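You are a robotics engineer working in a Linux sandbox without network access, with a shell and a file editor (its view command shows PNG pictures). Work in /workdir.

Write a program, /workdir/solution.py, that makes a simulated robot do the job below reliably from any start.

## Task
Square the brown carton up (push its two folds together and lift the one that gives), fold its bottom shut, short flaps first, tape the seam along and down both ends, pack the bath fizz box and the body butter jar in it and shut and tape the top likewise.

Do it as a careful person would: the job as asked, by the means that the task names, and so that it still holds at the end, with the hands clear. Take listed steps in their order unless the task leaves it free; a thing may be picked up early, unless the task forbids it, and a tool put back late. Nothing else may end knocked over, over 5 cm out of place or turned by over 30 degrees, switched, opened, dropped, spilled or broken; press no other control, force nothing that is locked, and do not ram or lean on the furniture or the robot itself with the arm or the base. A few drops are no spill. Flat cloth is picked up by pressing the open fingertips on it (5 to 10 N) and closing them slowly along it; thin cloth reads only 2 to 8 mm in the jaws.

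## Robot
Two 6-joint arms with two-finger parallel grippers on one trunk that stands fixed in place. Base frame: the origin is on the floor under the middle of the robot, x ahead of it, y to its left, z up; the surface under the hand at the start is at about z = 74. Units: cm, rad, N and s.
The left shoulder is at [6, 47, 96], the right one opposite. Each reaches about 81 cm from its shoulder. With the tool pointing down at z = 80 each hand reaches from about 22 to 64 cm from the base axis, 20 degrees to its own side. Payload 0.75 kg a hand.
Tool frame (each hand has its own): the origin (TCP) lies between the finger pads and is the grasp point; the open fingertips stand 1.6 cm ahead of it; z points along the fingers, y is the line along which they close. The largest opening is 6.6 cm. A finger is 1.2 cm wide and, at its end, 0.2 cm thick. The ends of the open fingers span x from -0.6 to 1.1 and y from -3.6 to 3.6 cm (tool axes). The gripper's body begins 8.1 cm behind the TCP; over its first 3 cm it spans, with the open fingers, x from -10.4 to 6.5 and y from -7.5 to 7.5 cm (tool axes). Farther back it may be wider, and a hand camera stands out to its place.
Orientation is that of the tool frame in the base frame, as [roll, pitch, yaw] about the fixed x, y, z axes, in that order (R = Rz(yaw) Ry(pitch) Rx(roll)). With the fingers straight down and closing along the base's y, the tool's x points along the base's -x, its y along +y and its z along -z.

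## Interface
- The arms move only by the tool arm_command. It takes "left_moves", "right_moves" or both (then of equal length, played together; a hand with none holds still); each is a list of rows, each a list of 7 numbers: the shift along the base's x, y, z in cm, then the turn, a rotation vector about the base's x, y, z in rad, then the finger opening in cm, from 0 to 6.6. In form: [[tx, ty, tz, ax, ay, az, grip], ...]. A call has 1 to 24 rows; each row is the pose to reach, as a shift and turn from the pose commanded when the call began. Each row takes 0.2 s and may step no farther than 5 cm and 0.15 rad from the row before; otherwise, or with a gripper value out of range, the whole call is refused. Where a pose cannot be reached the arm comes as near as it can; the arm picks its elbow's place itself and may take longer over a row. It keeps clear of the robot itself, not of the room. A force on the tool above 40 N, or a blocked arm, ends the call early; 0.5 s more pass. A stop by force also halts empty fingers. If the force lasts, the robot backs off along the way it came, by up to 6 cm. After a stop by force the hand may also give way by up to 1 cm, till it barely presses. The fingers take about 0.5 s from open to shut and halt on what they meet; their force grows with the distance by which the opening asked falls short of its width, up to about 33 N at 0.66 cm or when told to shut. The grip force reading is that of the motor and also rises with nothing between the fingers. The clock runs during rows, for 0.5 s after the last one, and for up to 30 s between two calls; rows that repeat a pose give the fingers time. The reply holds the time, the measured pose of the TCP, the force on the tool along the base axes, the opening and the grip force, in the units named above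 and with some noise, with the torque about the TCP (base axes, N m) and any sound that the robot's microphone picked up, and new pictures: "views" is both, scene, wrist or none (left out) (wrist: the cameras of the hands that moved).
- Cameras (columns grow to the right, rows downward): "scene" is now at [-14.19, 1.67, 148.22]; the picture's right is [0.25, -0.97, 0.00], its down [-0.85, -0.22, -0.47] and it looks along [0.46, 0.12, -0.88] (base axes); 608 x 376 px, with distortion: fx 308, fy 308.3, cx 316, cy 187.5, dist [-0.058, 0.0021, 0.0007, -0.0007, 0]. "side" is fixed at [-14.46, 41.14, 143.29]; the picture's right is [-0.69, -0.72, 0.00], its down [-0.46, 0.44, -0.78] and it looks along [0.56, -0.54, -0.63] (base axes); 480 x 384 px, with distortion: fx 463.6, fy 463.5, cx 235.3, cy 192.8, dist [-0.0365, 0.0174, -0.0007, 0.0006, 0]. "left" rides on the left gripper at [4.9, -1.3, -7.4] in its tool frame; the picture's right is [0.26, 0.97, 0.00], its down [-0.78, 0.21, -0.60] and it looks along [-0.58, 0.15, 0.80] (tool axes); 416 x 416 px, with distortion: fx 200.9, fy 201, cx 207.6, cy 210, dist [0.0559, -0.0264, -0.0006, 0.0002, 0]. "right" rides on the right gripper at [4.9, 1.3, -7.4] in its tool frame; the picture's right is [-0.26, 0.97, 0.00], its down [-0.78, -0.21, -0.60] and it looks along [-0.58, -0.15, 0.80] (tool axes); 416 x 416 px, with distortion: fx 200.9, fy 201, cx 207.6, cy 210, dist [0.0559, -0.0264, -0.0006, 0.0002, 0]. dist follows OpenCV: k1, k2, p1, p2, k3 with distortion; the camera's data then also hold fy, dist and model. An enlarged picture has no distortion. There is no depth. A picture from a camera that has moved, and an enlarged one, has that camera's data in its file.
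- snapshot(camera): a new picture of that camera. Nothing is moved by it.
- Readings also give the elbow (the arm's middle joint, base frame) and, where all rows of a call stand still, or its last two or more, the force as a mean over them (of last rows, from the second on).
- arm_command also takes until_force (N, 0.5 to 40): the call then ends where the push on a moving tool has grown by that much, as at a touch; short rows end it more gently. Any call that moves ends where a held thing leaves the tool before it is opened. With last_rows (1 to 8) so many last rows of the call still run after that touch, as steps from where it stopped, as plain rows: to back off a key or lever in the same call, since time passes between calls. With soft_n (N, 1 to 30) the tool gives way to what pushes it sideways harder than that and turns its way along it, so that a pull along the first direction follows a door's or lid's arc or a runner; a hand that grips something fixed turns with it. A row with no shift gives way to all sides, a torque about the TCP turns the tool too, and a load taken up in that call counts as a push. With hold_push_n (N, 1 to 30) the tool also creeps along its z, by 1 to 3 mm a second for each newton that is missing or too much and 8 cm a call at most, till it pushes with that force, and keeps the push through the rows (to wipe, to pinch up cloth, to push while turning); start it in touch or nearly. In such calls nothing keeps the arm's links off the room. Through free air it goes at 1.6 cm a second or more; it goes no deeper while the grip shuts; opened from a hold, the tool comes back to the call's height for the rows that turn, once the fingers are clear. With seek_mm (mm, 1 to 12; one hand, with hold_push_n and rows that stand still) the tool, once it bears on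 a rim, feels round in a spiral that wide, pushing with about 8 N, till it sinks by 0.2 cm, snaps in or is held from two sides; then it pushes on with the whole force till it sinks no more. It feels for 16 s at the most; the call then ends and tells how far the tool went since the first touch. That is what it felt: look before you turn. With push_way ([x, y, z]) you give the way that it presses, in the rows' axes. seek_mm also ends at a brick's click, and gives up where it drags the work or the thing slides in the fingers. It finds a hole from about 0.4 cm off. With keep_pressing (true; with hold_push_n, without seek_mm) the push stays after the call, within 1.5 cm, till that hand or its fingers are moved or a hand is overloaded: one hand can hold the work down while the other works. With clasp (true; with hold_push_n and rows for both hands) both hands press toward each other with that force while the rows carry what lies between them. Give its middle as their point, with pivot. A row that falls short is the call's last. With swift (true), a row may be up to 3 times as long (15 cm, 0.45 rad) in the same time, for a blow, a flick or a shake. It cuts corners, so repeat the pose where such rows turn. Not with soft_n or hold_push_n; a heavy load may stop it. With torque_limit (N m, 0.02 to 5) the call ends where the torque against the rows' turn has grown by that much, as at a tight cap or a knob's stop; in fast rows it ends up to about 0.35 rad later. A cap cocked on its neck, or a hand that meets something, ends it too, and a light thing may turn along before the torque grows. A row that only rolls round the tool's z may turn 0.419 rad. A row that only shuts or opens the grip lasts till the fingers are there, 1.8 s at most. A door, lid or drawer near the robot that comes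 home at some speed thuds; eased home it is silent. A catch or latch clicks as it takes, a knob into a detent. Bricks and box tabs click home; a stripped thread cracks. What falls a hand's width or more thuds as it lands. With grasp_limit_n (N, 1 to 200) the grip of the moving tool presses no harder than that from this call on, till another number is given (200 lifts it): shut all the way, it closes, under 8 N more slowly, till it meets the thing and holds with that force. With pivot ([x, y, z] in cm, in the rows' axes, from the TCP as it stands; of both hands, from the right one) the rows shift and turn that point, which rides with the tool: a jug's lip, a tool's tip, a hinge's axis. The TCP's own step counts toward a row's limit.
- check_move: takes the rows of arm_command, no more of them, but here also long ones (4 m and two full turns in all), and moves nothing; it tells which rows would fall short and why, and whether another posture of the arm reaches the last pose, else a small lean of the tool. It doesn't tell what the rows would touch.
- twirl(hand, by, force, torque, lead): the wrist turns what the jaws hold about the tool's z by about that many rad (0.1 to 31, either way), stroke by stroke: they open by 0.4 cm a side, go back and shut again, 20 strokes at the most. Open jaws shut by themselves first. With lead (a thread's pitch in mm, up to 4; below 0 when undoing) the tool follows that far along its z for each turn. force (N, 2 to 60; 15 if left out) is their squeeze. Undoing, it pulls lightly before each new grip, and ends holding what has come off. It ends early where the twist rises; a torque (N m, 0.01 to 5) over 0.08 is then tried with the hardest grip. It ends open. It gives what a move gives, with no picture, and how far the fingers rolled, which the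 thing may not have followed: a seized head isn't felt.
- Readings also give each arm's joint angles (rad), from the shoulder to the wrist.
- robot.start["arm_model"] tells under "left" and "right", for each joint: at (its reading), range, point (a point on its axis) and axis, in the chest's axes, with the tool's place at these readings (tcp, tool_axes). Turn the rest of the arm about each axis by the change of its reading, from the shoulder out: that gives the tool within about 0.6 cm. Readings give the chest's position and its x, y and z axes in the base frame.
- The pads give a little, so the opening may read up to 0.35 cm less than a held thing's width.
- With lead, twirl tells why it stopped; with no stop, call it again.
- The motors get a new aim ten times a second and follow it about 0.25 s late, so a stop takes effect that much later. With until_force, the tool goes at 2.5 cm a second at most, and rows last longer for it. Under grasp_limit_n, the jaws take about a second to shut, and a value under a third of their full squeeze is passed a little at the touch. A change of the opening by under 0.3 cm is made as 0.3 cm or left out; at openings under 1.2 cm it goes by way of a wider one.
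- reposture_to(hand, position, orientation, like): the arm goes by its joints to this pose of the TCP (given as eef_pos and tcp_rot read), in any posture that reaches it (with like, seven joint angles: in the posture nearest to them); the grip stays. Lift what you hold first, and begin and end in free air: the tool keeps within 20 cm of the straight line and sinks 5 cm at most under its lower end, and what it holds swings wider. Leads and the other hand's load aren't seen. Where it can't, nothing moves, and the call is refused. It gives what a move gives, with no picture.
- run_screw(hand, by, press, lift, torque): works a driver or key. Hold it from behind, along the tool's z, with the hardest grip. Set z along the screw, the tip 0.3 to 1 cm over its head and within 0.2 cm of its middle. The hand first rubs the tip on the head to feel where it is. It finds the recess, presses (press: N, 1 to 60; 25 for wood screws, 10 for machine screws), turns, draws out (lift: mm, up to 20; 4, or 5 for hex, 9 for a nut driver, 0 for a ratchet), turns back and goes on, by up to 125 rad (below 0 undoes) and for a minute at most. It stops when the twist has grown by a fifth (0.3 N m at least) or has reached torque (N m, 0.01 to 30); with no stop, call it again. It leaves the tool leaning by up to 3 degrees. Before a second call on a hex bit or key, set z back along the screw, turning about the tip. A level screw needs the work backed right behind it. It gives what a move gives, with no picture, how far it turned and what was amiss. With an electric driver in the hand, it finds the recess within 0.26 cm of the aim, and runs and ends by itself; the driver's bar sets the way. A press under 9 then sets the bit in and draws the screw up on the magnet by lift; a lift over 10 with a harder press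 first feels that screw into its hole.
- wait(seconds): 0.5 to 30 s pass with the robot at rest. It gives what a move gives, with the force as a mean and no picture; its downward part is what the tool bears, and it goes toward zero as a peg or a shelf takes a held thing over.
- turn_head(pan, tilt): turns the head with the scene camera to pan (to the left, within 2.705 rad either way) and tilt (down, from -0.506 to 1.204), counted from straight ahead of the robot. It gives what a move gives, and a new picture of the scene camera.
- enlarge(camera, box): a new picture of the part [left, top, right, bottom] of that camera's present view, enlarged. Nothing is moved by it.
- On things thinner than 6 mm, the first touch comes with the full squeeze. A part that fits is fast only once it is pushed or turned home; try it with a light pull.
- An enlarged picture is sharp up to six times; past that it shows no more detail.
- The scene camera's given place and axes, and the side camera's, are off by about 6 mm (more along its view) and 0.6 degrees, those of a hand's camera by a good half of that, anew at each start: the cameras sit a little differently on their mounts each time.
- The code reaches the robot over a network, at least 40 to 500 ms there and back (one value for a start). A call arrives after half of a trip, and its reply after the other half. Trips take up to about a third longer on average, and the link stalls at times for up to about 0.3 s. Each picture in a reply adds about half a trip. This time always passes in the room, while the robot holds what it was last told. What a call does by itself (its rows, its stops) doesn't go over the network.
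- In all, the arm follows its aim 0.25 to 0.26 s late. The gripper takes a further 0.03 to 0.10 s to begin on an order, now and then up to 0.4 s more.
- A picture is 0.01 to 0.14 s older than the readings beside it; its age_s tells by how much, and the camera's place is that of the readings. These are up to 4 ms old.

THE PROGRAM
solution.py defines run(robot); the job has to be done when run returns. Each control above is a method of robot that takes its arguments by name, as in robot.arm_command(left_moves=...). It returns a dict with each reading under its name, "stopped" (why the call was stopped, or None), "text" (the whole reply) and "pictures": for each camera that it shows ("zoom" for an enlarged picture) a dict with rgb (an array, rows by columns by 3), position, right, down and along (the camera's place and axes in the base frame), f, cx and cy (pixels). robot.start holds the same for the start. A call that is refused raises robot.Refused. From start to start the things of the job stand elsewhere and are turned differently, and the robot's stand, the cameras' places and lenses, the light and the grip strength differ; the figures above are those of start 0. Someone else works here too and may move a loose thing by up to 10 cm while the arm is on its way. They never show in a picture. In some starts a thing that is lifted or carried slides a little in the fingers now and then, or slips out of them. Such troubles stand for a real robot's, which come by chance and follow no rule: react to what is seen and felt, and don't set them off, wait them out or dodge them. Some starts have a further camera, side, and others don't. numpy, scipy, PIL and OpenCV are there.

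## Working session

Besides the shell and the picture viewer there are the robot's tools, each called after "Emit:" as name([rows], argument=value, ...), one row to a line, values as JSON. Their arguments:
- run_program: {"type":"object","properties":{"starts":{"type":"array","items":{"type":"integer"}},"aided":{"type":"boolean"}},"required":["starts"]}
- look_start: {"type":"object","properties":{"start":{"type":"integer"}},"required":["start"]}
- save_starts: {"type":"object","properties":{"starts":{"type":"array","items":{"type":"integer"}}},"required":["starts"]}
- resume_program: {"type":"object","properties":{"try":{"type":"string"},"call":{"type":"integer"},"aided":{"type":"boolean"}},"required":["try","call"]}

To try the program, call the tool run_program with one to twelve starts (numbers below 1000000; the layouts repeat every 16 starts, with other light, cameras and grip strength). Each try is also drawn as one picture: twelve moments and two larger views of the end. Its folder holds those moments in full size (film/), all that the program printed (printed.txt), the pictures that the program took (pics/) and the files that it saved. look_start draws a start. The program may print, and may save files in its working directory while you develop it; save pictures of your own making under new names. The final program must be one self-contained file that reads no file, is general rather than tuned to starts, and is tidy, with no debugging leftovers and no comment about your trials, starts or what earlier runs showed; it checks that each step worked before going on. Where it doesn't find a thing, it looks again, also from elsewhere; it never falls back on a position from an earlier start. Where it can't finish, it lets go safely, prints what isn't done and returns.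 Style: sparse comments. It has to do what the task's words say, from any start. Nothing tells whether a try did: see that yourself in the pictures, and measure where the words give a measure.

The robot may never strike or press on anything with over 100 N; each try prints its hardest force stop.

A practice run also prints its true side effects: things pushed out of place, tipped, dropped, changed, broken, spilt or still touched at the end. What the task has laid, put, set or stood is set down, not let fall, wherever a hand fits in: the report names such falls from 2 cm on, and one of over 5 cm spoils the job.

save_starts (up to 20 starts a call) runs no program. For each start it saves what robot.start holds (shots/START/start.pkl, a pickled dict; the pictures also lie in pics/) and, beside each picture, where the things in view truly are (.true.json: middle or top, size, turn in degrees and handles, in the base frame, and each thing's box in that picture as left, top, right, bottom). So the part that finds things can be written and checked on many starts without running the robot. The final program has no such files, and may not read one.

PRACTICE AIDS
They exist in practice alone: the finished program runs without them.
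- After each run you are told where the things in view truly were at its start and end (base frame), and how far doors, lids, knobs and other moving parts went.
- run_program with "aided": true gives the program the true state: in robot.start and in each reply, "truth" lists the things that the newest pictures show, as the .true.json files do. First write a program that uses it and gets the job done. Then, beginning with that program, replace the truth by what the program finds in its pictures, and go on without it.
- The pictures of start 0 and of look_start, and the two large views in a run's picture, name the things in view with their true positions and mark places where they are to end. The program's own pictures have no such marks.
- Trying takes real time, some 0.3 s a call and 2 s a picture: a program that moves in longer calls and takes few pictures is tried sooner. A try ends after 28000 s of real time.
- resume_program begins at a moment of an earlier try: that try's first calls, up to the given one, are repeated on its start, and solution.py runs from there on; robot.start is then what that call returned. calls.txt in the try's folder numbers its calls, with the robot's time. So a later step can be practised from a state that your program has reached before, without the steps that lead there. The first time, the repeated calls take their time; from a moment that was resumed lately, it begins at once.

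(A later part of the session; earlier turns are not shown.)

```bash
cd /workdir && sed -n 1,470p dev/job.py
```

```text
PARK = {('left', 1): (vec(28, 20, 107), DOWN, 6.6),
        ('right', 1): (vec(28, -29, 107), turn(X, 15) @ DOWN, 6.6),
        ('right', -1): (vec(28, -29, 107), frame(turn(X, 20) @ -Z, x=X), 6.6)}
ASIDE = (vec(30, -50, 106), *PARK['right', -1][1:])
SWING, LYING_AT = vec(39, -44, 109), vec(34.5, -7, TABLE)
FAST = dict(speed=20, spin=0.65)
PLACE = {c.roll: c for c in (Carton(vec(32.5, -6, TABLE), -14, BOTTOM_UP), Carton(vec(37, -5, TABLE), -18, TOP_UP))}


def tip_at(p, R, grip=None):
    return p - TIP * R[:, 2], R, grip


def raised(pose, by):
    return pose[0] + by * Z, *pose[1:]


def inward(h, yaw, tilt):
    """A hand that leans away from the middle, with its small camera outside."""
    return turn(Z, yaw) @ frame(turn(X, -SIDE[h] * tilt) @ -Z, x=SIDE[h] * Y)


def leaning(way, tilt):
    return frame(way * np.sin(np.radians(tilt)) - Z * np.cos(np.radians(tilt)), x=-way)


def on_long_flap(c, h, angle, tilt, r=5.6, off=0.4, u=0.0):
    side = SIDE[h]
    inside, up = swept(angle, r, off)
    return tip_at(c.at(u, side * (7.7 - inside), 0.4 + up), frame(turn(c.U, -side * tilt) @ -Z, x=-side * c.V), 0)


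def about_long_flap(c, h, r, opening):
    angle = c.flaps[HANDS.index(h)]
    inside, up = swept(angle, r, 0)
    R = frame(turn(c.U, SIDE[h] * angle) @ -Z, x=-c.U)
    return tip_at(c.at(0, SIDE[h] * (7.7 - inside), 0.4 + up), R, opening)


def astride(c, angle, tilt, opening, r=5.7, ahead=0.0):
    """The right fingers about the right flap; the outer one is `ahead` of its face."""
    inside, up = swept(angle, r, 0.18 - ahead)
    R = frame(turn(c.U, tilt) @ -Z, x=-c.U)
    return tip_at(c.at(7.3, inside - 7.7, 0.4 + up) + R[:, 1] * opening / 2, R, opening)


def on_end(c, h, u, v, up, opening=6.6, lean=26):
    """Fingers spread along the carton, with the one nearer to the robot at u, v, up."""
    side = SIDE[h]
    M = turn(c.U, -13 if h == 'left' else 24) @ turn(c.V, -side * lean)
    return tip_at(c.at(u, v, up) + M @ c.U * opening / 2, frame(M @ -Z, x=M @ c.V * -side), opening)


def on_far_flap(c, angle):
    """In the end the second finger stands behind the far wall, where it keeps the carton from sliding."""
    inside, up = swept(angle, np.interp(angle, (30, 60, 100), (5.9, 5.1, 4.6)), 0.3)
    inside += np.interp(angle, (0, 15, 45, 75), (0, 0.8, 0.8, 0))
    return on_end(c, 'right', 10.68 - inside, -0.5, up, np.interp(angle, (15, 45, 90, 100), (1, 6.6, 6.6, 5.6)),
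                  np.interp(angle, (0, 60), (12, 25)))


def on_near_flap(c, angle):
    inside, up = swept(angle, 5.9, 0.3)
    return on_end(c, 'left', inside - 10.68, np.interp(angle, (40, 90), (-0.3, 2.3)), up)


def on_last_flap(c, angle, r=None):
    """The open left hand ends with a fingertip on each long flap."""
    inside, up = swept(angle, r or np.interp(angle, (-50, 30, 90), (6.2, 5.6, 4.3)), 0.3)
    M = turn(c.U, -np.interp(angle, (-60, 0, 75), (32, 20, 0))) @ turn(c.V, -np.interp(angle, (0, 80), (0, 30)))
    return tip_at(c.at(-6.5, 7.7 - inside, 0.4 + up) - 3.3 * M @ c.V, frame(M @ -Z, x=M @ -c.U), 6.6)


def seen(what, found):
    if found is None:
        raise Trouble(f'the {what} is not to be seen')
    return found


def check_unmoved(before, now):
    if np.linalg.norm(now.mid - before.mid) > 1.5 or abs(wrap(now.yaw - before.yaw)) > 6:
        raise Trouble('the carton has been moved')


def stands(c, goal, distance, yaw, skew):
    return (c.roll == goal.roll and np.linalg.norm(c.mid - goal.mid) < distance
            and abs(c.yaw - goal.yaw) < yaw and abs(c.skew) < skew)


class Job:
    """Each step starts from a new look, so that it can be tried again."""

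    def __init__(self, robot):
        self.rig = Rig(robot)
        self.eyes = Eyes(self.rig)
        self.flat = self.carton = self.span = None
        self.gun = self.gun_place = self.held = self.picked_at = None
        self.goods = {}
        self.pinned = False

    def both(self, *steps, **options):
        rig = self.rig
        rig.move({h: [step[h] for step in steps] for h in steps[0]}, **options)
        stopped = rig.read['stopped']
        for h in HANDS:
            if rig.arm[h].load and rig.read[h + '_gripper_force'] < 4:
                self.pause(1.5)
            if rig.arm[h].load and rig.opening(h) < 1:
                rig.arm[h].load = None
                raise Dropped(f'the {h} hand has lost what it held')
        if stopped:
            raise Stopped(stopped)

    def path(self, h, *poses, **options):
        self.both(*[{h: pose} for pose in poses], **options)

    def fly(self, poses):
        """Through free air; an arm that ends far off has lost its commanded pose."""
        for _ in range(2):
            self.both(poses, free=True, **FAST)
            lost = [h for h in poses if np.linalg.norm(self.rig.lag(h)) > 1.2]
            if not lost:
                return
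            for h in lost:
                self.rig.repose(h)

    def pause(self, seconds):
        self.rig.take(self.rig.robot.wait(seconds=seconds))

    def park(self, *hands):
        self.fly({h: PARK[h, np.sign(self.rig.arm[h].q[4])] for h in hands or HANDS})

    def retreat(self, *hands):
        """Draws empty hands back along their fingers and parks them; a hand that holds something only rises."""
        rig = self.rig
        for h in hands:
            loaded = rig.arm[h].load
            back = rig.pos(h) - (0 if loaded else 4) * rig.rot(h)[:, 2]
            grip = 0 if loaded else max(rig.opening(h) + 1, 3)
            with suppress(Trouble):
                rig.move({h: [(rig.pos(h), None, grip), (back, None, None)]}, speed=5, grasp_limit_n=12 if loaded and h == 'left' else 200)
                rig.go(h, vec(*back[:2], max(back[2], 112 if loaded and h == 'right' else 103)), speed=10)
        for h in hands:
            if not rig.arm[h].load:
                rig.repose(h)
                rig.swing({h: PARK[h, 1]}, 1, **FAST)
        self.pinned &= 'left' not in hands

    def persist(self, step, hands):
        for tries_left in (3, 2, 1, 0):
            try:
                return step()
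            except Trouble:
                if not tries_left:
                    raise
                self.retreat(*hands)

    def pinch(self, across):
        """How far the two hands are held apart against their aims."""
        return (self.rig.lag('left') - self.rig.lag('right')) @ across

    def squeeze(self, hands, across, first, last, force):
        """Brings the hands together step by step; the gap at which they press, or None."""
        for gap in np.arange(first, last, -0.2):
            self.both(hands(gap), speed=2)
            pinch = self.pinch(across)
            if pinch > force / 10 or pinch > 0.3 and (self.rig.force('left') - self.rig.force('right')) @ across > 2 * force:
                return gap

    def touch_down(self, hands):
        """The heights, as they are read, at which the fingertips meet the table."""
        rig, height, floor = self.rig, dict.fromkeys(HANDS, 1.5), {}
        while len(floor) < 2:
            before = {h: rig.tip(h)[2] for h in HANDS if h not in floor}
            for h in before:
                height[h] -= 0.2
            self.both(hands(height), speed=2)
            for h, z in before.items():
                pressing = rig.lag(h)[2] > 0.2 or rig.force(h)[2] > 12
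                if pressing and z - rig.tip(h)[2] < 0.07 or rig.force(h)[2] > 18 or height[h] < -1.5:
                    floor[h] = rig.tip(h)[2] - TABLE
        return floor

    def look(self, flaps=None, loose=OPEN):
        guess = replace(self.carton, flaps=flaps or self.carton.flaps)
        self.carton = seen('carton', self.eyes.carton(guess, loose))
        return self.carton

    def look_flat(self):
        self.flat = seen('flat carton', self.eyes.flat(self.flat))
        return self.flat

    def look_for(self, name):
        good = self.eyes.good(name, self.goods.get(name))
        if good is None:
            self.fly({'left': (vec(26, 40, 110), DOWN, 6.6)})
            good = self.eyes.good(name)
            self.park('left')
        self.goods[name] = seen(name, good)
        return good

    def survey(self):
        for h in HANDS:
            self.rig.repose(h)
        self.rig.swing({'right': ASIDE}, -1, **FAST)
        self.park('left')
        self.eyes.calibrate()
        box, jar = self.look_for('box'), self.look_for('jar')
        p, R = self.gun = self.gun_place = seen('tape gun', self.eyes.gun())
        goods = min(jar.top[1] - 2.9, box.top[1] - np.abs(heading(box.yaw))[:2] @ (2.4, 6.3))
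        self.span = (p + R @ vec(12.9, 2.6, 0))[1] + 5.4, goods

    def drag(self, flat, goal, angle):
        """Slides and turns the flat carton under two fingertips."""
        across = heading(90 - angle / 2)
        reach = 1 / np.max(np.abs(turn(Z, -flat.yaw) @ across)[:2] / (13, 8.5))

        def hands(k, z):
            mid, arm = flat.mid + (goal - flat.mid) * k, turn(Z, angle * k) @ across * reach
            return {h: tip_at(mid + s * arm + z * Z, inward(h, 0, 22), 0) for h, s in SIDE.items()}

        self.fly(hands(0, 12))
        self.both(hands(0, 2.5))
        check_unmoved(flat, self.look_flat())
        self.flat = Flat(goal, flat.yaw + angle)
        press = dict(hold_push_n=4, push_way=[0, 0, -1])
        self.both(*[hands(0, 2.5)] * 10, **press)
        self.both(*[hands(k, 2.5) for k in np.linspace(0, 1, 7)[1:]], speed=7, **press)
        self.both(hands(1, 6), speed=6)
        for h in HANDS:
            self.rig.repose(h)
        self.both(hands(1, 14), speed=20)
        self.park()

    def arrange(self):
        """Brings the flat carton between the hands, with a fold toward each."""
        right, left = self.span
        low, high = right + 22.5, left - 30
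        goal = vec(34, min(max(low, -10), high) if low < high else (low + high) / 2, TABLE)
        middle = vec(38.5, (left + right) / 2, TABLE)
        for _ in range(6):
            flat = self.look_flat()
            angle = wrap(-90 - flat.yaw)
            if abs(angle) < 7 and np.all(np.abs(flat.mid - goal)[:2] < (3, 1.5)):
                return flat
            if abs(angle) > 35 and np.linalg.norm(flat.mid - middle) > 3:
                self.drag(flat, middle, 0)
            else:
                self.drag(flat, goal if abs(angle) < 110 else middle, np.clip(angle, -100, 100))
        raise Trouble('the flat carton does not slide into place')

    def lift_fold(self, flat, rise):
        """Pushes the folds together, level with their creases, and lifts the right one. True if it gave."""
        rig, yaw = self.rig, flat.yaw + 90
        V = heading(yaw + 90)

        def folds(y, height, up=0.0):
            return {h: tip_at(flat.mid + SIDE[h] * y * V + (height[h] + up * (h == 'right')) * Z, inward(h, yaw, 22), 0)
                    for h in HANDS}

        def apart():
            return np.linalg.norm(rig.tip('left') - rig.tip('right'))

        high, low = dict.fromkeys(HANDS, 12), dict.fromkeys(HANDS, 1.75)
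        self.fly(folds(20.2, high))
        self.both(folds(20.2, {h: 4 for h in HANDS}))
        check_unmoved(flat, self.look_flat())
        self.both(folds(20.2, low))
        rig.settle(*HANDS)
        floor = self.touch_down(lambda height: folds(20.2, height))
        self.both(folds(19.9, {h: z + 0.4 for h, z in floor.items()}, 0.3), folds(19.2, floor, rise), speed=2)
        pushed = y = self.squeeze(lambda y: folds(y, floor, rise), V, 18.6, 16.3, 20)
        if pushed:
            flat_span, pinch = apart(), self.pinch(V)
            for up, share in ((1.5, 1), (3, 1), (4.3, 0.9), (5.4, 0.8), (6.4, 0.7), (7.2, 0.6)):
                y -= np.clip((pinch * share - self.pinch(V)) / 2, 0, 0.5) + up / 50
                self.both(folds(y, floor, rise + up), speed=2.5)
            if 0.55 < flat_span - apart() < 2.8:
                return True
            self.both(folds(pushed + 0.4, floor, rise + 0.5), speed=3)
        self.both(folds(20, low), folds(20, high), speed=8)
        self.park()
        return False

    def bend_square(self, flat):
        """Carries the two folds on till the carton is past square, and lays it on a short wall."""
        rig, yaw = self.rig, flat.yaw + 90
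        U, V = heading(yaw), heading(yaw + 90)

        def folds(corner, rise, k=1.0, under=1.0, inside=0.1):
            slopes = rise, corner - rise
            tilts = np.interp(rise, (10, 65), (22, 40)), np.interp(rise, (25, 65, 76), (22, 38, 50))
            foot = (flat.mid - 3 * V) * (1 - k) + (LYING_AT + 7.5 * V) * k
            poses = {}
            for (h, side), wall, slope, tilt in zip(SIDE.items(), (21, 15), slopes, tilts):
                fold = foot + turn(U, side * slope) @ V * side * wall + side * V * (corner / 400 - inside)
                R = inward(h, yaw, tilt)
                below = turn(U, -side * min(tilt, 90 - slope)) @ -Z * under
                poses[h] = tip_at(fold + below + 0.6 * R[:, 0], R, 0)
            return poses

        off = {h: rig.pos(h) - pose[0] for h, pose in folds(29, 0, 0, 0, 0).items()}

        def carry(*state):
            self.both({h: (p + off[h], R, 0) for h, (p, R, _) in folds(*state).items()}, speed=5)
            for h in HANDS:
                if rig.force(h)[2] > 15:
                    off[h] += 0.7 * rig.lag(h)[2] * Z

        for corner in (37, 46, 56, 68, 80, 92, 104, 114, 122, 127, 130, 133, 136, 139, 142):
            carry(corner, np.interp(corner, (29, 60, 135), (0, 20, 67)), np.interp(corner, (45, 114), (0, 1)),
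                  np.interp(corner, (29, 56, 92, 122), (0, 0.5, 0.8, 1.6)), np.interp(corner, (35, 60), (0.4, 0.1)))
            if corner > 120 and self.pinch(V) > 0.6:
                break
        self.pause(20)
        for corner, rise in ((124, 69), (114, 72), (106, 76), (100, 80), (95, 84)):
            carry(corner, rise, 1, np.interp(corner, (95, 114), (0.8, 1.6)))
        left, right = (rig.arm[h].p for h in HANDS)
        self.both({'left': (left + V, None, None), 'right': (right - 4 * V, None, None)}, speed=3)
        self.both({'left': (left + 9 * V + 8 * Z, None, None), 'right': (right - 9 * V + 22 * Z, None, None)}, speed=20)
        self.park()

    def square_up(self):
        for rise in (0.4, 0.25, 0.55, 0.4, 0.1, 0.3):
            self.carton = self.carton and self.eyes.carton(self.carton)
            if self.carton:
                return
            flat = self.arrange()
            if self.lift_fold(flat, rise):
                self.carton = Carton(LYING_AT, flat.yaw + 90, LYING, 5)
                self.bend_square(flat)
        raise Trouble('the carton does not open')

    def roll_over(self, first, goal, grasp, thumb, lean, force):
        """Clasps the long walls and turns the carton to the goal; a shut hand serves as a pivot."""
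        rig, start = self.rig, self.carton
        angle, soft = goal.roll - first, first == LYING
        outline = np.array([(u, 0, z) for u in (-11.9 if soft else -4.5, 11.9) for z in (-10.85, 10.85)])
        wide = 8 * np.tan(np.radians(min(abs(start.skew), 35))) * (start.roll == LYING)

        def hands(share, lift, gap, end=goal):
            k = np.interp(share, (0, 1), ((start.roll - first) / angle, 1))
            A = turn(Z, start.yaw + (end.yaw - start.yaw) * share)
            Q = A @ turn(Y, first + angle * k)
            mid = start.mid + (end.mid - start.mid) * share + (lift - (outline @ Q[2]).min()) * Z + Q @ grasp
            if not soft:  # the flaps have to swing past the robot's plate
                mid += vec(39 - mid[0], 0, 2) * np.interp(k, (0, 0.5, 0.7, 1), (0, 0.7, 0.7, 0)) * min(4 * share, 1)
            poses = {}
            for h in HANDS:
                pivot = h == 'left' and not soft
                x = -Z if pivot else A @ turn(Y, thumb + angle * k) @ Z
                out, t = SIDE[h] * A @ Y, np.radians(np.interp(k, (0, 0.1, 0.85, 1), lean[h]))
                wall = out * (7.87 + gap + 0.6 * abs(np.sin(t))) - SIDE[h] * np.radians(end.skew) * 7.5 * A @ X
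                poses[h] = tip_at(mid + wall, frame(x * np.sin(t) - out * np.cos(t), x=x), 0 if pivot else 6.6)
            return poses

        rig.swing(hands(0, 14, 7), -1, **FAST)
        check_unmoved(start, self.look())
        self.both(hands(0, 0, 3.5 + wide / 2))
        rig.settle(*HANDS)
        self.both(hands(0, 0, 1.2), speed=4)
        gap = self.squeeze(lambda gap: hands(0, 0, gap), start.V, 0.4, -3, force)
        if gap is None:
            raise Trouble('the carton is not between the hands')
        pinch = self.pinch(start.V)
        self.both(hands(0, 3, gap), speed=4)
        for ks in np.linspace(0, 1, angle // 10 + 1)[1:].reshape(-1, 3):
            gap -= np.clip((pinch - self.pinch(start.V)) / 2, 0, 0.2) * soft
            lifts = np.interp(ks, (0.3, 0.5, 0.8, 1), (3, 3, 3, 1.3) if soft else (3, 7, 4, 3.1))
            self.both(*[hands(k, lift, gap) for k, lift in zip(ks, lifts)], speed=6, spin=0.35)
        self.carton = end = goal
        for lift in np.arange(lifts[-1] - 0.6, -2.5 if soft else 0, -0.4):
            self.both(hands(1, lift, gap), speed=3)
            if max(rig.lag(h)[2] for h in HANDS) > 0.05:
                break
        for _ in range(3 * soft):
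            c = self.eyes.carton(self.carton)
            if c is None or stands(c, goal, 0.8, 3, 1.8) or not stands(c, goal, 5, 14, 22):
                break
            new = Carton(end.mid + np.clip(goal.mid - c.mid, -3, 3), end.yaw + np.clip(goal.yaw - c.yaw, -6, 6),
                         goal.roll, end.skew - c.skew)
            self.both(hands(1, lift + 0.6, gap, end), hands(1, lift + 0.6, gap, new), hands(1, lift, gap, new), speed=2.5)
            end = new
        self.both(hands(1, lift, 3, end), speed=3)
        self.both(hands(1, 16, 7, end), speed=20)
        rig.swing({h: PARK[h, 1] for h in HANDS}, 1, **FAST)

    def stand_up(self):
        def stance():
            c = self.carton
            self.carton = c and self.eyes.stance(replace(c, roll=LYING), replace(c, roll=BOTTOM_UP))
            return self.carton

        goal = PLACE[BOTTOM_UP]
        if not stance():
            self.square_up()
        self.roll_over(LYING, goal, vec(-2, 0, 4.3), 90, {'left': (0, 0, 0, 0), 'right': (0, 0, 0, 0)}, 15)
        if not stands(seen('carton', stance()), goal, 3, 8, 5):
            raise Trouble('the carton does not stand square in its place')

    def turn_over(self):
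        def stance():
            """Its outline is the same either way up; the tape tells which."""
            guesses = [replace(self.carton, roll=roll, flaps=SHUT) for roll in (BOTTOM_UP, ON_END)]
            c = seen('carton', self.eyes.stance(*guesses))
            self.carton = c if c.roll == ON_END or self.eyes.taped(c) else replace(c, roll=TOP_UP, flaps=OPEN)
            return self.carton

        goal = Carton(vec(35.5, -6, TABLE), -18, TOP_UP)
        if stance().roll == BOTTOM_UP and self.carton.mid[0] < 30.5:
            self.make_room()
            self.retreat('left')
        if self.carton.roll != TOP_UP:
            self.roll_over(BOTTOM_UP, goal, vec(1, 0, 0), 17, {'left': (30, 25, 25, 48), 'right': (-12, -9, 15, 20)}, 20)
            if stance().roll != TOP_UP:
                raise Trouble('the carton does not stand top up')

    def splay(self):
        """Bends the long flaps outward; where one is out already, that hand holds the wall."""
        c = self.look(loose=(10, 25, 20, 20))
        out = {h: flap < -35 for h, flap in zip(HANDS, c.flaps)}

        def hands(angle, up=0.0):
            return {h: raised(on_long_flap(c, h, 0, 22, -1.8, -0.6) if out[h] else on_long_flap(c, h, angle, 22, off=-0.6), up)
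                    for h in HANDS}

        if all(out.values()):
            return
        first = np.clip(max(c.flaps[:2]) + 20, 20, 65 if any(out.values()) else 35)
        self.fly(hands(first, 8))
        check_unmoved(c, self.look())
        self.both(hands(first))
        self.rig.settle(*HANDS)
        self.both(*map(hands, np.linspace(first, -105, 10)[1:]), speed=7)
        self.both(hands(-80), hands(-50, 1), hands(-50, 9), speed=12)
        self.park()
        if max(self.look((-50, -50, *c.flaps[2:]), (15, 15, 0, 0)).flaps[:2]) > -35:
            raise Trouble('a long flap does not stay out')

    def shove(self, goal):
        """Takes the open carton by its long flaps and slides it to the goal."""
        def hands(k, r, opening):
            moved = replace(c, mid=c.mid + (goal.mid - c.mid) * k, yaw=c.yaw + (goal.yaw - c.yaw) * k)
            return {h: about_long_flap(moved, h, r, opening) for h in HANDS}

        self.splay()
        c = self.carton
        if stands(c, goal, 1.3, 5, 90):
            return
        self.fly({h: raised(pose, 4) for h, pose in hands(0, 11, 5).items()})
        check_unmoved(c, self.look())
        self.both(hands(0, 9.5, 5))
        self.rig.settle(*HANDS)
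        self.both(hands(0, 3.5, 5), speed=8)
        self.both(hands(0, 3.5, 0), grasp_limit_n=8)
        self.pause(1)
        self.both(*[hands(k, 3.5, 0) for k in (0.25, 0.5, 0.75, 1)], speed=4, spin=0.25)
        self.carton = replace(goal, flaps=c.flaps)
        self.both(*[hands(1, 3.5, 5)] * 3, hands(1, 11, 5), grasp_limit_n=200)
        self.park()
        if not stands(self.look(loose=(6, 6, 4, 4)), goal, 2.5, 8, 90):
            raise Trouble('the carton does not slide into place')

    def fold_short_flaps(self):
        """Ends with a left finger on each of them."""
        rig, c = self.rig, self.carton
        self.fly({'left': on_end(c, 'left', -13, 3, 13), 'right': on_end(c, 'right', 12.7, -4, 11, 1, 12)})
        check_unmoved(c, self.look())
```

```bash
cd /workdir && sed -n 471,1000p dev/job.py
```

```text
        self.both({'left': on_end(c, 'left', -13, -0.5, 0.3), 'right': on_end(c, 'right', 12.7, -0.5, 5.9, 1, 12)})
        rig.settle(*HANDS)
        self.path('left', on_end(c, 'left', -11, -0.5, 0), speed=4)
        self.path('right', *[on_far_flap(c, a) for a in (0, 15, 30, 45, 60, 75, 90, 100)], speed=5)
        self.path('left', on_end(c, 'left', -11.8, -0.5, 1), on_end(c, 'left', -11.8, -0.3, 5.9), speed=8)
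        self.path('left', *[on_near_flap(c, a) for a in range(0, 91, 15)], speed=5)
        c = self.look((*c.flaps[:2], 85, 90))
        self.path('left', on_end(c, 'left', -3.6, 2.3, -0.9), on_end(c, 'left', -2.4, 2.3, -2), speed=4)
        c = self.look()
        self.path('left', on_end(c, 'left', -1.3, 2.3, -3.1), speed=4)
        self.path('right', on_end(c, 'right', 7, -1, 3, 5.6), on_end(c, 'right', 9, -8, 10, 5.6), speed=8)
        self.fly({'right': raised(astride(c, -50, 40, 4.5, 12, -2), 3)})
        if min(self.look((*c.flaps[:2], 90, 103), (4, 6, 20, 20)).flaps[2:]) < 45:
            raise Trouble('a short flap is not down')

    def fold_right_flap(self):
        """The right hand takes it by its far end, and stays on it."""
        rig, c = self.rig, self.carton
        start = c.flaps[1]
        self.fly({'right': raised(astride(c, start, -start, 4.5, 12, -2), 2)})
        self.path('right', astride(c, start, -start, 4.5, 10, -2))
        rig.settle('right')
        self.path('right', astride(c, start, -start, 4.5, ahead=-2), speed=6)
        self.path('right', astride(c, start, -start, 0, ahead=0.18), grasp_limit_n=4)
        self.pause(1)
        self.path('left', on_end(c, 'left', -0.8, 3.8, -3.7), speed=3)
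        rig.settle('left')
        self.path('right', *[astride(c, a, np.interp(a, (-90, -10, 42), (90, 10, -8)), 0, ahead=0.18)
                             for a in np.linspace(start, 42, 9)], speed=6)
        c = self.look((c.flaps[0], 33, 90, 100))
        self.both({'left': on_end(c, 'left', -0.8, 3.8, -3.7), 'right': astride(c, 48, -2, 0, 5.5, 0.18)}, speed=3)
        self.path('right', astride(c, 52, 6, 4.5, 5.3), grasp_limit_n=200, speed=3)
        self.path('right', *[astride(c, a, tilt, 4.5, r) for a, tilt, r in
                             ((58, 15, 5.2), (65, 24, 5.1), (78, 35, 5), (90, 35, 5))], speed=5)
        before, c = c, self.look((c.flaps[0], 75, 90, 90), (4, 20, 0, 0))
        if rig.lag('right')[2] > 2 or not stands(c, before, 3, 12, 90):
            raise Trouble('the right flap jams')
        self.path('right', astride(c, 90, 35, 2.5, 5, 0.8), speed=3)
        if self.look(loose=(4, 15, 0, 0)).flaps[1] < 60:
            raise Trouble('the right flap is not down')

    def fold_three_flaps(self):
        self.shove(PLACE[self.carton.roll])
        self.fold_short_flaps()
        self.fold_right_flap()
        c = self.carton
        self.path('left', on_end(c, 'left', -0.8, 3.6, -2, 4), on_end(c, 'left', -1.5, 3.6, 1, 4),
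                  on_end(c, 'left', -3, 5, 9), speed=8)

    def fold_left_flap(self):
        self.fly({'left': raised(on_last_flap(self.carton, -62, r=10), 6)})
        c = self.look(loose=(10, 4, 0, 0))
        self.path('left', on_last_flap(c, -75, r=9.5))
        self.path('left', *[on_last_flap(c, a) for a in range(-75, 91, 15)], speed=6)
        c = self.look((85, 88, 90, 90), (15, 4, 0, 0))
        if c.flaps[0] < 45:
            raise Trouble('the left flap is not down')
        self.path('left', on_last_flap(c, 90), raised(on_last_flap(c, 90), -1), speed=3)
        self.pinned = True
        self.bear_down()
        self.rig.shift('right', -0.4 * Z)
        if not stands(self.look(), PLACE[c.roll], 1.8, 6, 90):
            self.slide(*HANDS)
            c = self.look()
        self.path('right', astride(c, 90, 35, 2.5, 5, -3), astride(c, 90, 35, 2.5, 0, -12), speed=10)
        self.park('right')

    def slide(self, *hands):
        """Brings the shut carton to its place under the hands that press on it."""
        c, goal, arm = self.carton, PLACE[self.carton.roll], self.rig.arm
        spin = turn(Z, goal.yaw - c.yaw)
        self.both({h: (goal.mid + spin @ (arm[h].p - c.mid), spin @ arm[h].R, None) for h in hands}, speed=2.5, spin=0.15)
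        self.carton = replace(goal, flaps=c.flaps)

    def bear_down(self):
        missing = 1.3 - self.rig.lag('left')[2]
        if missing > 0.3:
            self.path('left', raised((self.rig.arm['left'].p, None, None), -missing), speed=3)

    def pin(self):
        """Sees to it that the left hand keeps both long flaps down."""
        c = self.pinned and self.look(loose=(6, 6, 0, 0))
        if not c or min(c.flaps[:2]) < 65 or abs((self.rig.tip('left') - c.mid) @ c.V) > 1.5:
            self.retreat('left')
            c = self.look(loose=(15, 15, 0, 0))
            self.fly({'left': raised(on_last_flap(c, 90), 9)})
            self.rig.settle('left')
            self.path('left', raised(on_last_flap(c, 90), -1), speed=4)
            self.pinned = True
        self.bear_down()
        return self.look(SHUT)

    def make_room(self):
        """Pins the shut carton, and slides it back if it has strayed or is too near to the robot."""
        for tried in range(4):
            c = self.pin()
            goal = PLACE[c.roll]
            if c.mid[0] > goal.mid[0] - 1.4 and (stands(c, goal, 3, 12, 90) or tried > 1):
                return c
            self.slide('left')
            self.pinned = abs(self.look().yaw - goal.yaw) < 8
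        raise Trouble('the carton is too near to the robot')

    def gauge(self, edge_on=False):
        """Measures how the gun sits in the right hand; seen edge on, it only shows how far it is to one side."""
        origin, G = seen('gun in the hand', self.eyes.held_gun(self.rig.pos('right'), self.rig.rot('right')))
        if edge_on:
            old, side = self.held[0] + self.held[1] @ ROLLER, self.held[1][:, 2]
            origin, G = self.held[0] + side * (side @ (origin + G @ ROLLER - old)), self.held[1]
        self.held = origin, G

    def on_handle(self, gun, pitch, up=0.0, grip=0.0):
        """The right hand on the gun's handle, which is raised while the head rests on the table."""
        origin, G = gun
        head, q = vec(24, 0, -2.9), self.rig.arm['right'].ik(origin + G @ GRIP, G @ frame(-Z, x=X), 1, 0.3)
        roll = 0 if q is None else np.sign(q[5]) * np.interp(abs(q[5]), (2.6, 3), (0, 10))
        p = origin + G @ (head + turn(Y, pitch) @ (GRIP - head))
        return p + up * Z, G @ frame(turn(X, roll * np.interp(pitch, (0, 15), (1, 0.4))) @ -Z, x=X), grip

    def swing_gun(self, roll):
        """Turns the hanging gun round, clear of everything, till the last joint is near this angle."""
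        arm = self.rig.arm['right']
        q = arm.ik(SWING, DOWN)
        self.path('right', *[(*arm.fk(np.r_[q[:5], k]), 0) for k in np.linspace(arm.q[5], roll, 4)[1:]],
                  free=True, **FAST)

    def look_for_gun(self):
        """A gun that someone has moved has its place there from then on."""
        gun = seen('tape gun', self.eyes.gun(self.gun))
        if self.gun and np.linalg.norm(gun[0] - self.gun[0]) > 3:
            self.gun_place = gun
        self.gun = gun
        return gun

    def take_gun(self):
        """A light grip lets the gun tip till its handle bears on the hand; then it sits firmly."""
        rig, arm = self.rig, self.rig.arm['right']
        self.fly({'right': ASIDE})
        gun = self.look_for_gun()
        p, R, _ = above = self.on_handle(gun, 0, 16, 5.5)
        q = arm.ik(p, R, 1, 0.3)
        if q is None:
            raise Trouble('the tape gun is out of reach')
        self.fly({'right': (*arm.fk((arm.q + q) / 2), 5.5)})
        self.fly({'right': above})
        self.path('right', self.on_handle(gun, 0, 6, 5.5))
        rig.settle('right')
        if not self.eyes.gun_stays(gun):
            raise Trouble('the tape gun has been moved')
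        self.gun = None
        self.path('right', self.on_handle(gun, 0, 0, 5.5), speed=6)
        self.path('right', self.on_handle(gun, 0), grasp_limit_n=14)
        self.pause(1)
        if rig.opening('right') < 1.5:
            raise Trouble('the handle is not in the hand')
        self.held = -TIPPED @ HELD_AT, TIPPED
        self.path('right', *[self.on_handle(gun, pitch) for pitch in range(10, 51, 10)], speed=6)
        arm.load = 3.5, self.held[0] + TIPPED @ vec(10, 1.5, 0)
        self.path('right', self.on_handle(gun, 50, 3), speed=4)
        self.path('right', self.on_handle(gun, 50, 4), grasp_limit_n=200, speed=2)
        p, R, _ = self.on_handle(gun, 50, 10)
        self.path('right', (p, R, 0), (SWING, R, 0))

    def lay_gun_down(self):
        rig, (origin, G) = self.rig, self.gun_place
        gun = origin + G @ X * (GRIP + self.held[1].T @ self.held[0])[0] * -0.8, G
        above = self.on_handle(gun, 50, 12)
        self.swing_gun(rig.arm['right'].ik(*above[:2], 1, 0.3)[5])
        self.fly({'right': above})
        self.path('right', self.on_handle(gun, 50, 5), speed=8)
        rig.settle('right')
        self.path('right', self.on_handle(gun, 50), speed=4)
        rig.arm['right'].load = None
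        self.path('right', *[self.on_handle(gun, pitch) for pitch in range(40, -1, -10)], speed=6)
        self.path('right', self.on_handle(gun, 0, -0.5), *[self.on_handle(gun, 0, -0.5, 5.5)] * 2)
        self.path('right', self.on_handle(gun, 0, 16, 5.5))
        self.fly({'right': ASIDE})

    def put_gun_back(self):
        if not self.rig.arm['right'].load:
            self.take_gun()
        self.lay_gun_down()
        origin, G = self.gun = seen('tape gun', self.eyes.gun(self.gun_place))
        off = origin - self.gun_place[0] + (G - self.gun_place[1]) @ vec(9, 0, 0)
        if np.linalg.norm(off) > 4 or G[:, 0] @ self.gun_place[1][:, 0] < 0.93:
            raise Trouble('the tape gun is not back in its place')

    def tape(self):
        """Runs the gun up the far end, along the seam and down the near end."""
        rig = self.rig
        if not rig.arm['right'].load:
            self.take_gun()
        self.swing_gun(-1.5)
        c = self.make_room()

        def roller(u, up, lean, v=0.0):
            R = turn(Z, c.yaw) @ turn(Y, 90 - lean) @ turn(X, 90) @ self.held[1].T
            return c.at(u, v, up) - R @ (self.held[0] + self.held[1] @ ROLLER), R, 0

        def run(*points, speed=3):
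            self.path('right', *[roller(*point) for point in points], speed=speed)

        def place(*point):
            rig.settle('right')
            self.gauge(edge_on=point[0] > 0)
            run(point)
            rig.settle('right')

        def on_wall(side, u, heights, lean):
            """The torque at the wrist tells how hard the roller presses."""
            for up in heights:
                pressed.append(u)
                if rig.lag('right')[2] < 1.2:
                    run((side * u, up, lean, 0.6 * side))
                missing = 0.95 + side * vec(*rig.read['right_ft_torque']) @ c.V
                if missing > 0 and (side < 0 or up > heights[0]):
                    u -= min(2.5 * missing, 0.8)
                    run((side * u, up, lean, 0.6 * side))
                yield listen()

        def on_top(up, *points):
            for u, lean in points:
                run((u, up, lean), speed=4)
                up += np.clip(rig.lag('right')[2] - 1.8, -0.8, 0.8)
                if rig.lag('right') @ c.U > 2 or vec(*rig.read['right_ft_torque']) @ c.V < -1.3:
                    raise Trouble('the roller has caught')
            return up

        def steady(u, up):
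            return tip_at(c.at(u, 5.3, up), turn(c.U, -40) @ frame(turn(c.V, 5) @ -Z, x=-c.U), 0)

        def listen():
            heard, rig.heard = rig.heard, ''
            return heard

        clear, pressed = 95 - c.at(0, 0, 0)[2], []
        self.fly({'right': roller(12, clear, 3, -24)})
        self.gauge()
        run((14.5, 3, 3, -12), (14.5, -4.8, 3), speed=10)
        place(14, -5, 3, 0.3)
        listen()
        sounds = [*on_wall(1, 8.7, (-5, -2.8, 0.2), 0)]
        u = pressed[-1] + 0.2
        run((u + 2.2, 0.9, 2), (u + 2.7, 3.8, 6), (u, 3.4, 3))
        up = on_top(0, (u, 2), (6, 1), (2, 0))
        sounds.append(listen())
        self.pinned = False
        rig.shift('left', 3 * Z, speed=6)
        self.path('left', tip_at(c.at(-6, 3, 4), frame(turn(c.V, -10) @ -Z, x=-c.U), 0), steady(-5, 4), steady(1, 3))
        self.path('left', steady(1, -1.2), speed=4)
        self.bear_down()
        up = on_top(up, (-4, 2), (-10, 6))
        run((-11.3, up + 0.3, 10), (-12.8, 1, 15), (-14, 1.5, 30))
        sounds.append(listen())
        run((-14, 0.2, 60), speed=5)
        for first in (-0.5, -1.6):
            place(-13.3, first, 60, -0.4)
            run((-9.3, first, 60, -0.6))
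            if rig.lag('right')[2] < 0.75:
                break
            run((-14, first, 60))
        sounds += on_wall(-1, 9.3, np.linspace(first, -2.9, 3), 60)
        run((-13.5, -2.5, 57), (-15, 4, 45), speed=6)
        self.path('left', steady(1, 3), raised(steady(1, 3), 6))
        self.park('left')
        run((-10, max(4, clear - 5), 25, -4), (4, clear, 0, -20), speed=14)
        self.gauge()
        c = self.look(loose=(6, 6, 0, 0))
        unbroken = 'rip' in sounds[0] + sounds[1] and 'snap' not in ''.join(sounds[2:6])
        if not unbroken or min(c.flaps[:2]) < 70 or not self.eyes.taped(c):
            raise Trouble('the strip of tape is not whole')
        self.carton = replace(c, flaps=SHUT)

    def pick(self, name, good, tilt, off, force):
        """Takes a thing by its top with the left hand, which leans back by `tilt`."""
        rig, arm = self.rig, self.rig.arm['left']
        away = unit((good.top - arm.shoulder) * (1, 1, 0))
        way = turn(Z, 60) @ away if name == 'jar' else heading(good.yaw) * np.sign(heading(good.yaw) @ away)
        behind = 2.5 * way * (name == 'jar')
        p = good.top - 0.6 * Z + off * way
        self.fly({'left': (vec(*p[:2], 97), leaning(way, tilt), 6.6)})
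        self.path('left', (p + 4 * Z - behind, None, None))
        rig.settle('left')
        error = seen(name, self.eyes.close_up(name, good)).top - good.top
        p += error - way * (error @ way) * (name == 'box') - error[2] / 2 * Z
        self.path('left', (p + 3.5 * Z - behind, None, None), speed=4)
        rig.settle('left')
        self.path('left', (p - behind, None, None), (p, None, None), speed=4)
        self.path('left', (None, None, 0), grasp_limit_n=force)
        self.pause(0.5)
        if rig.opening('left') < 4:
            raise Trouble(f'the {name} is not in the hand')
        arm.load, self.picked_at = (1.5, np.zeros(3)), (p, arm.R, 0)
        self.path('left', (vec(*p[:2], 97), None, None), speed=10)

    def release(self):
        self.rig.arm['left'].load = None
        self.path('left', (None, None, min(6.6, self.rig.opening('left') + 1)), grasp_limit_n=200)

    def pack(self, name, tilt, off, force, u, v, slide):
        rig, c = self.rig, self.carton

        def inside(du, dv, up):
            return c.at(u + off + du, v + dv, up - 8.3 + self.goods[name].height), leaning(c.U, tilt), None

        def in_place(good):
            """The box has to leave room for the jar."""
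            return good and (name == 'jar' or (good.top - c.mid) @ (c.U + 0.4 * c.V) < -2.3)

        if not rig.arm['left'].load:
            room = min(self.goods['box'].top[1], self.goods['jar'].top[1] - 2.5) - 16.5
            self.shove(replace(PLACE[TOP_UP], mid=PLACE[TOP_UP].mid + np.clip(room, -3.7, 0) * (X + Y)))
            c = self.carton
            good = self.eyes.packed(name, c)
            if in_place(good):
                return
            self.pick(name, good or self.look_for(name), tilt, off, force)
        self.path('left', inside(0, 4 - v, 18))
        rig.settle('left')
        c = self.look()
        self.path('left', inside(0, 0, 6), speed=8)
        self.path('left', inside(slide, 0, 5.7), inside(slide, 0, 0), speed=4)
        self.release()
        self.path('left', inside(slide / 2, 0, 6), speed=6)
        self.path('left', inside(-1, 4 - v, 16))
        self.park('left')
        c = self.look()
        if not in_place(self.eyes.packed(name, c)):
            raise Trouble(f'the {name} is not in its place in the carton')

    def pack_box(self):
        self.pack('box', 12, 0.8, 20, -2.4, -2.2, -0.8)

    def pack_jar(self):
        self.pack('jar', 30, 0, 13, 6.2, 2.2, 1.4)

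    def let_go(self):
        """Sets down what the hands still hold, and clears them away."""
        self.retreat(*HANDS)
        if self.rig.arm['right'].load:
            self.lay_gun_down()
        if self.rig.arm['left'].load:
            self.path('left', raised(self.picked_at, 18))
            self.path('left', self.picked_at, speed=5)
            self.release()
            self.retreat('left')

    def steps(self):
        """What is to be done: the goal, a step toward it, and the hands that back off if it goes wrong."""
        def shut(end):
            return [(f'fold the {end} shut', self.fold_three_flaps, HANDS),
                    (f'fold the {end} shut', self.fold_left_flap, ['left']),
                    (f'tape the {end}', self.tape, ['right']),
                    ('put the tape gun back', self.put_gun_back, ['right'])]

        return [('find the things', self.survey, HANDS),
                ('square the carton up', self.square_up, HANDS),
                ('stand it bottom up', self.stand_up, HANDS),
                *shut('bottom'),
                ('turn it over', self.turn_over, HANDS),
                ('pack the bath fizz box', self.pack_box, HANDS),
                ('pack the body butter jar', self.pack_jar, HANDS),
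                *shut('top')]


def run(robot):
    job = Job(robot)
    steps = job.steps()
    for i, (_, step, hands) in enumerate(steps):
        try:
            job.persist(step, hands)
        except (Trouble, robot.Refused) as trouble:
            print(f'Stopped: {trouble}. Not done:', ', '.join(dict.fromkeys(goal for goal, *_ in steps[i:])))
            with suppress(Trouble, robot.Refused):
                job.let_go()
            return
    print('The carton is packed and taped.')
```

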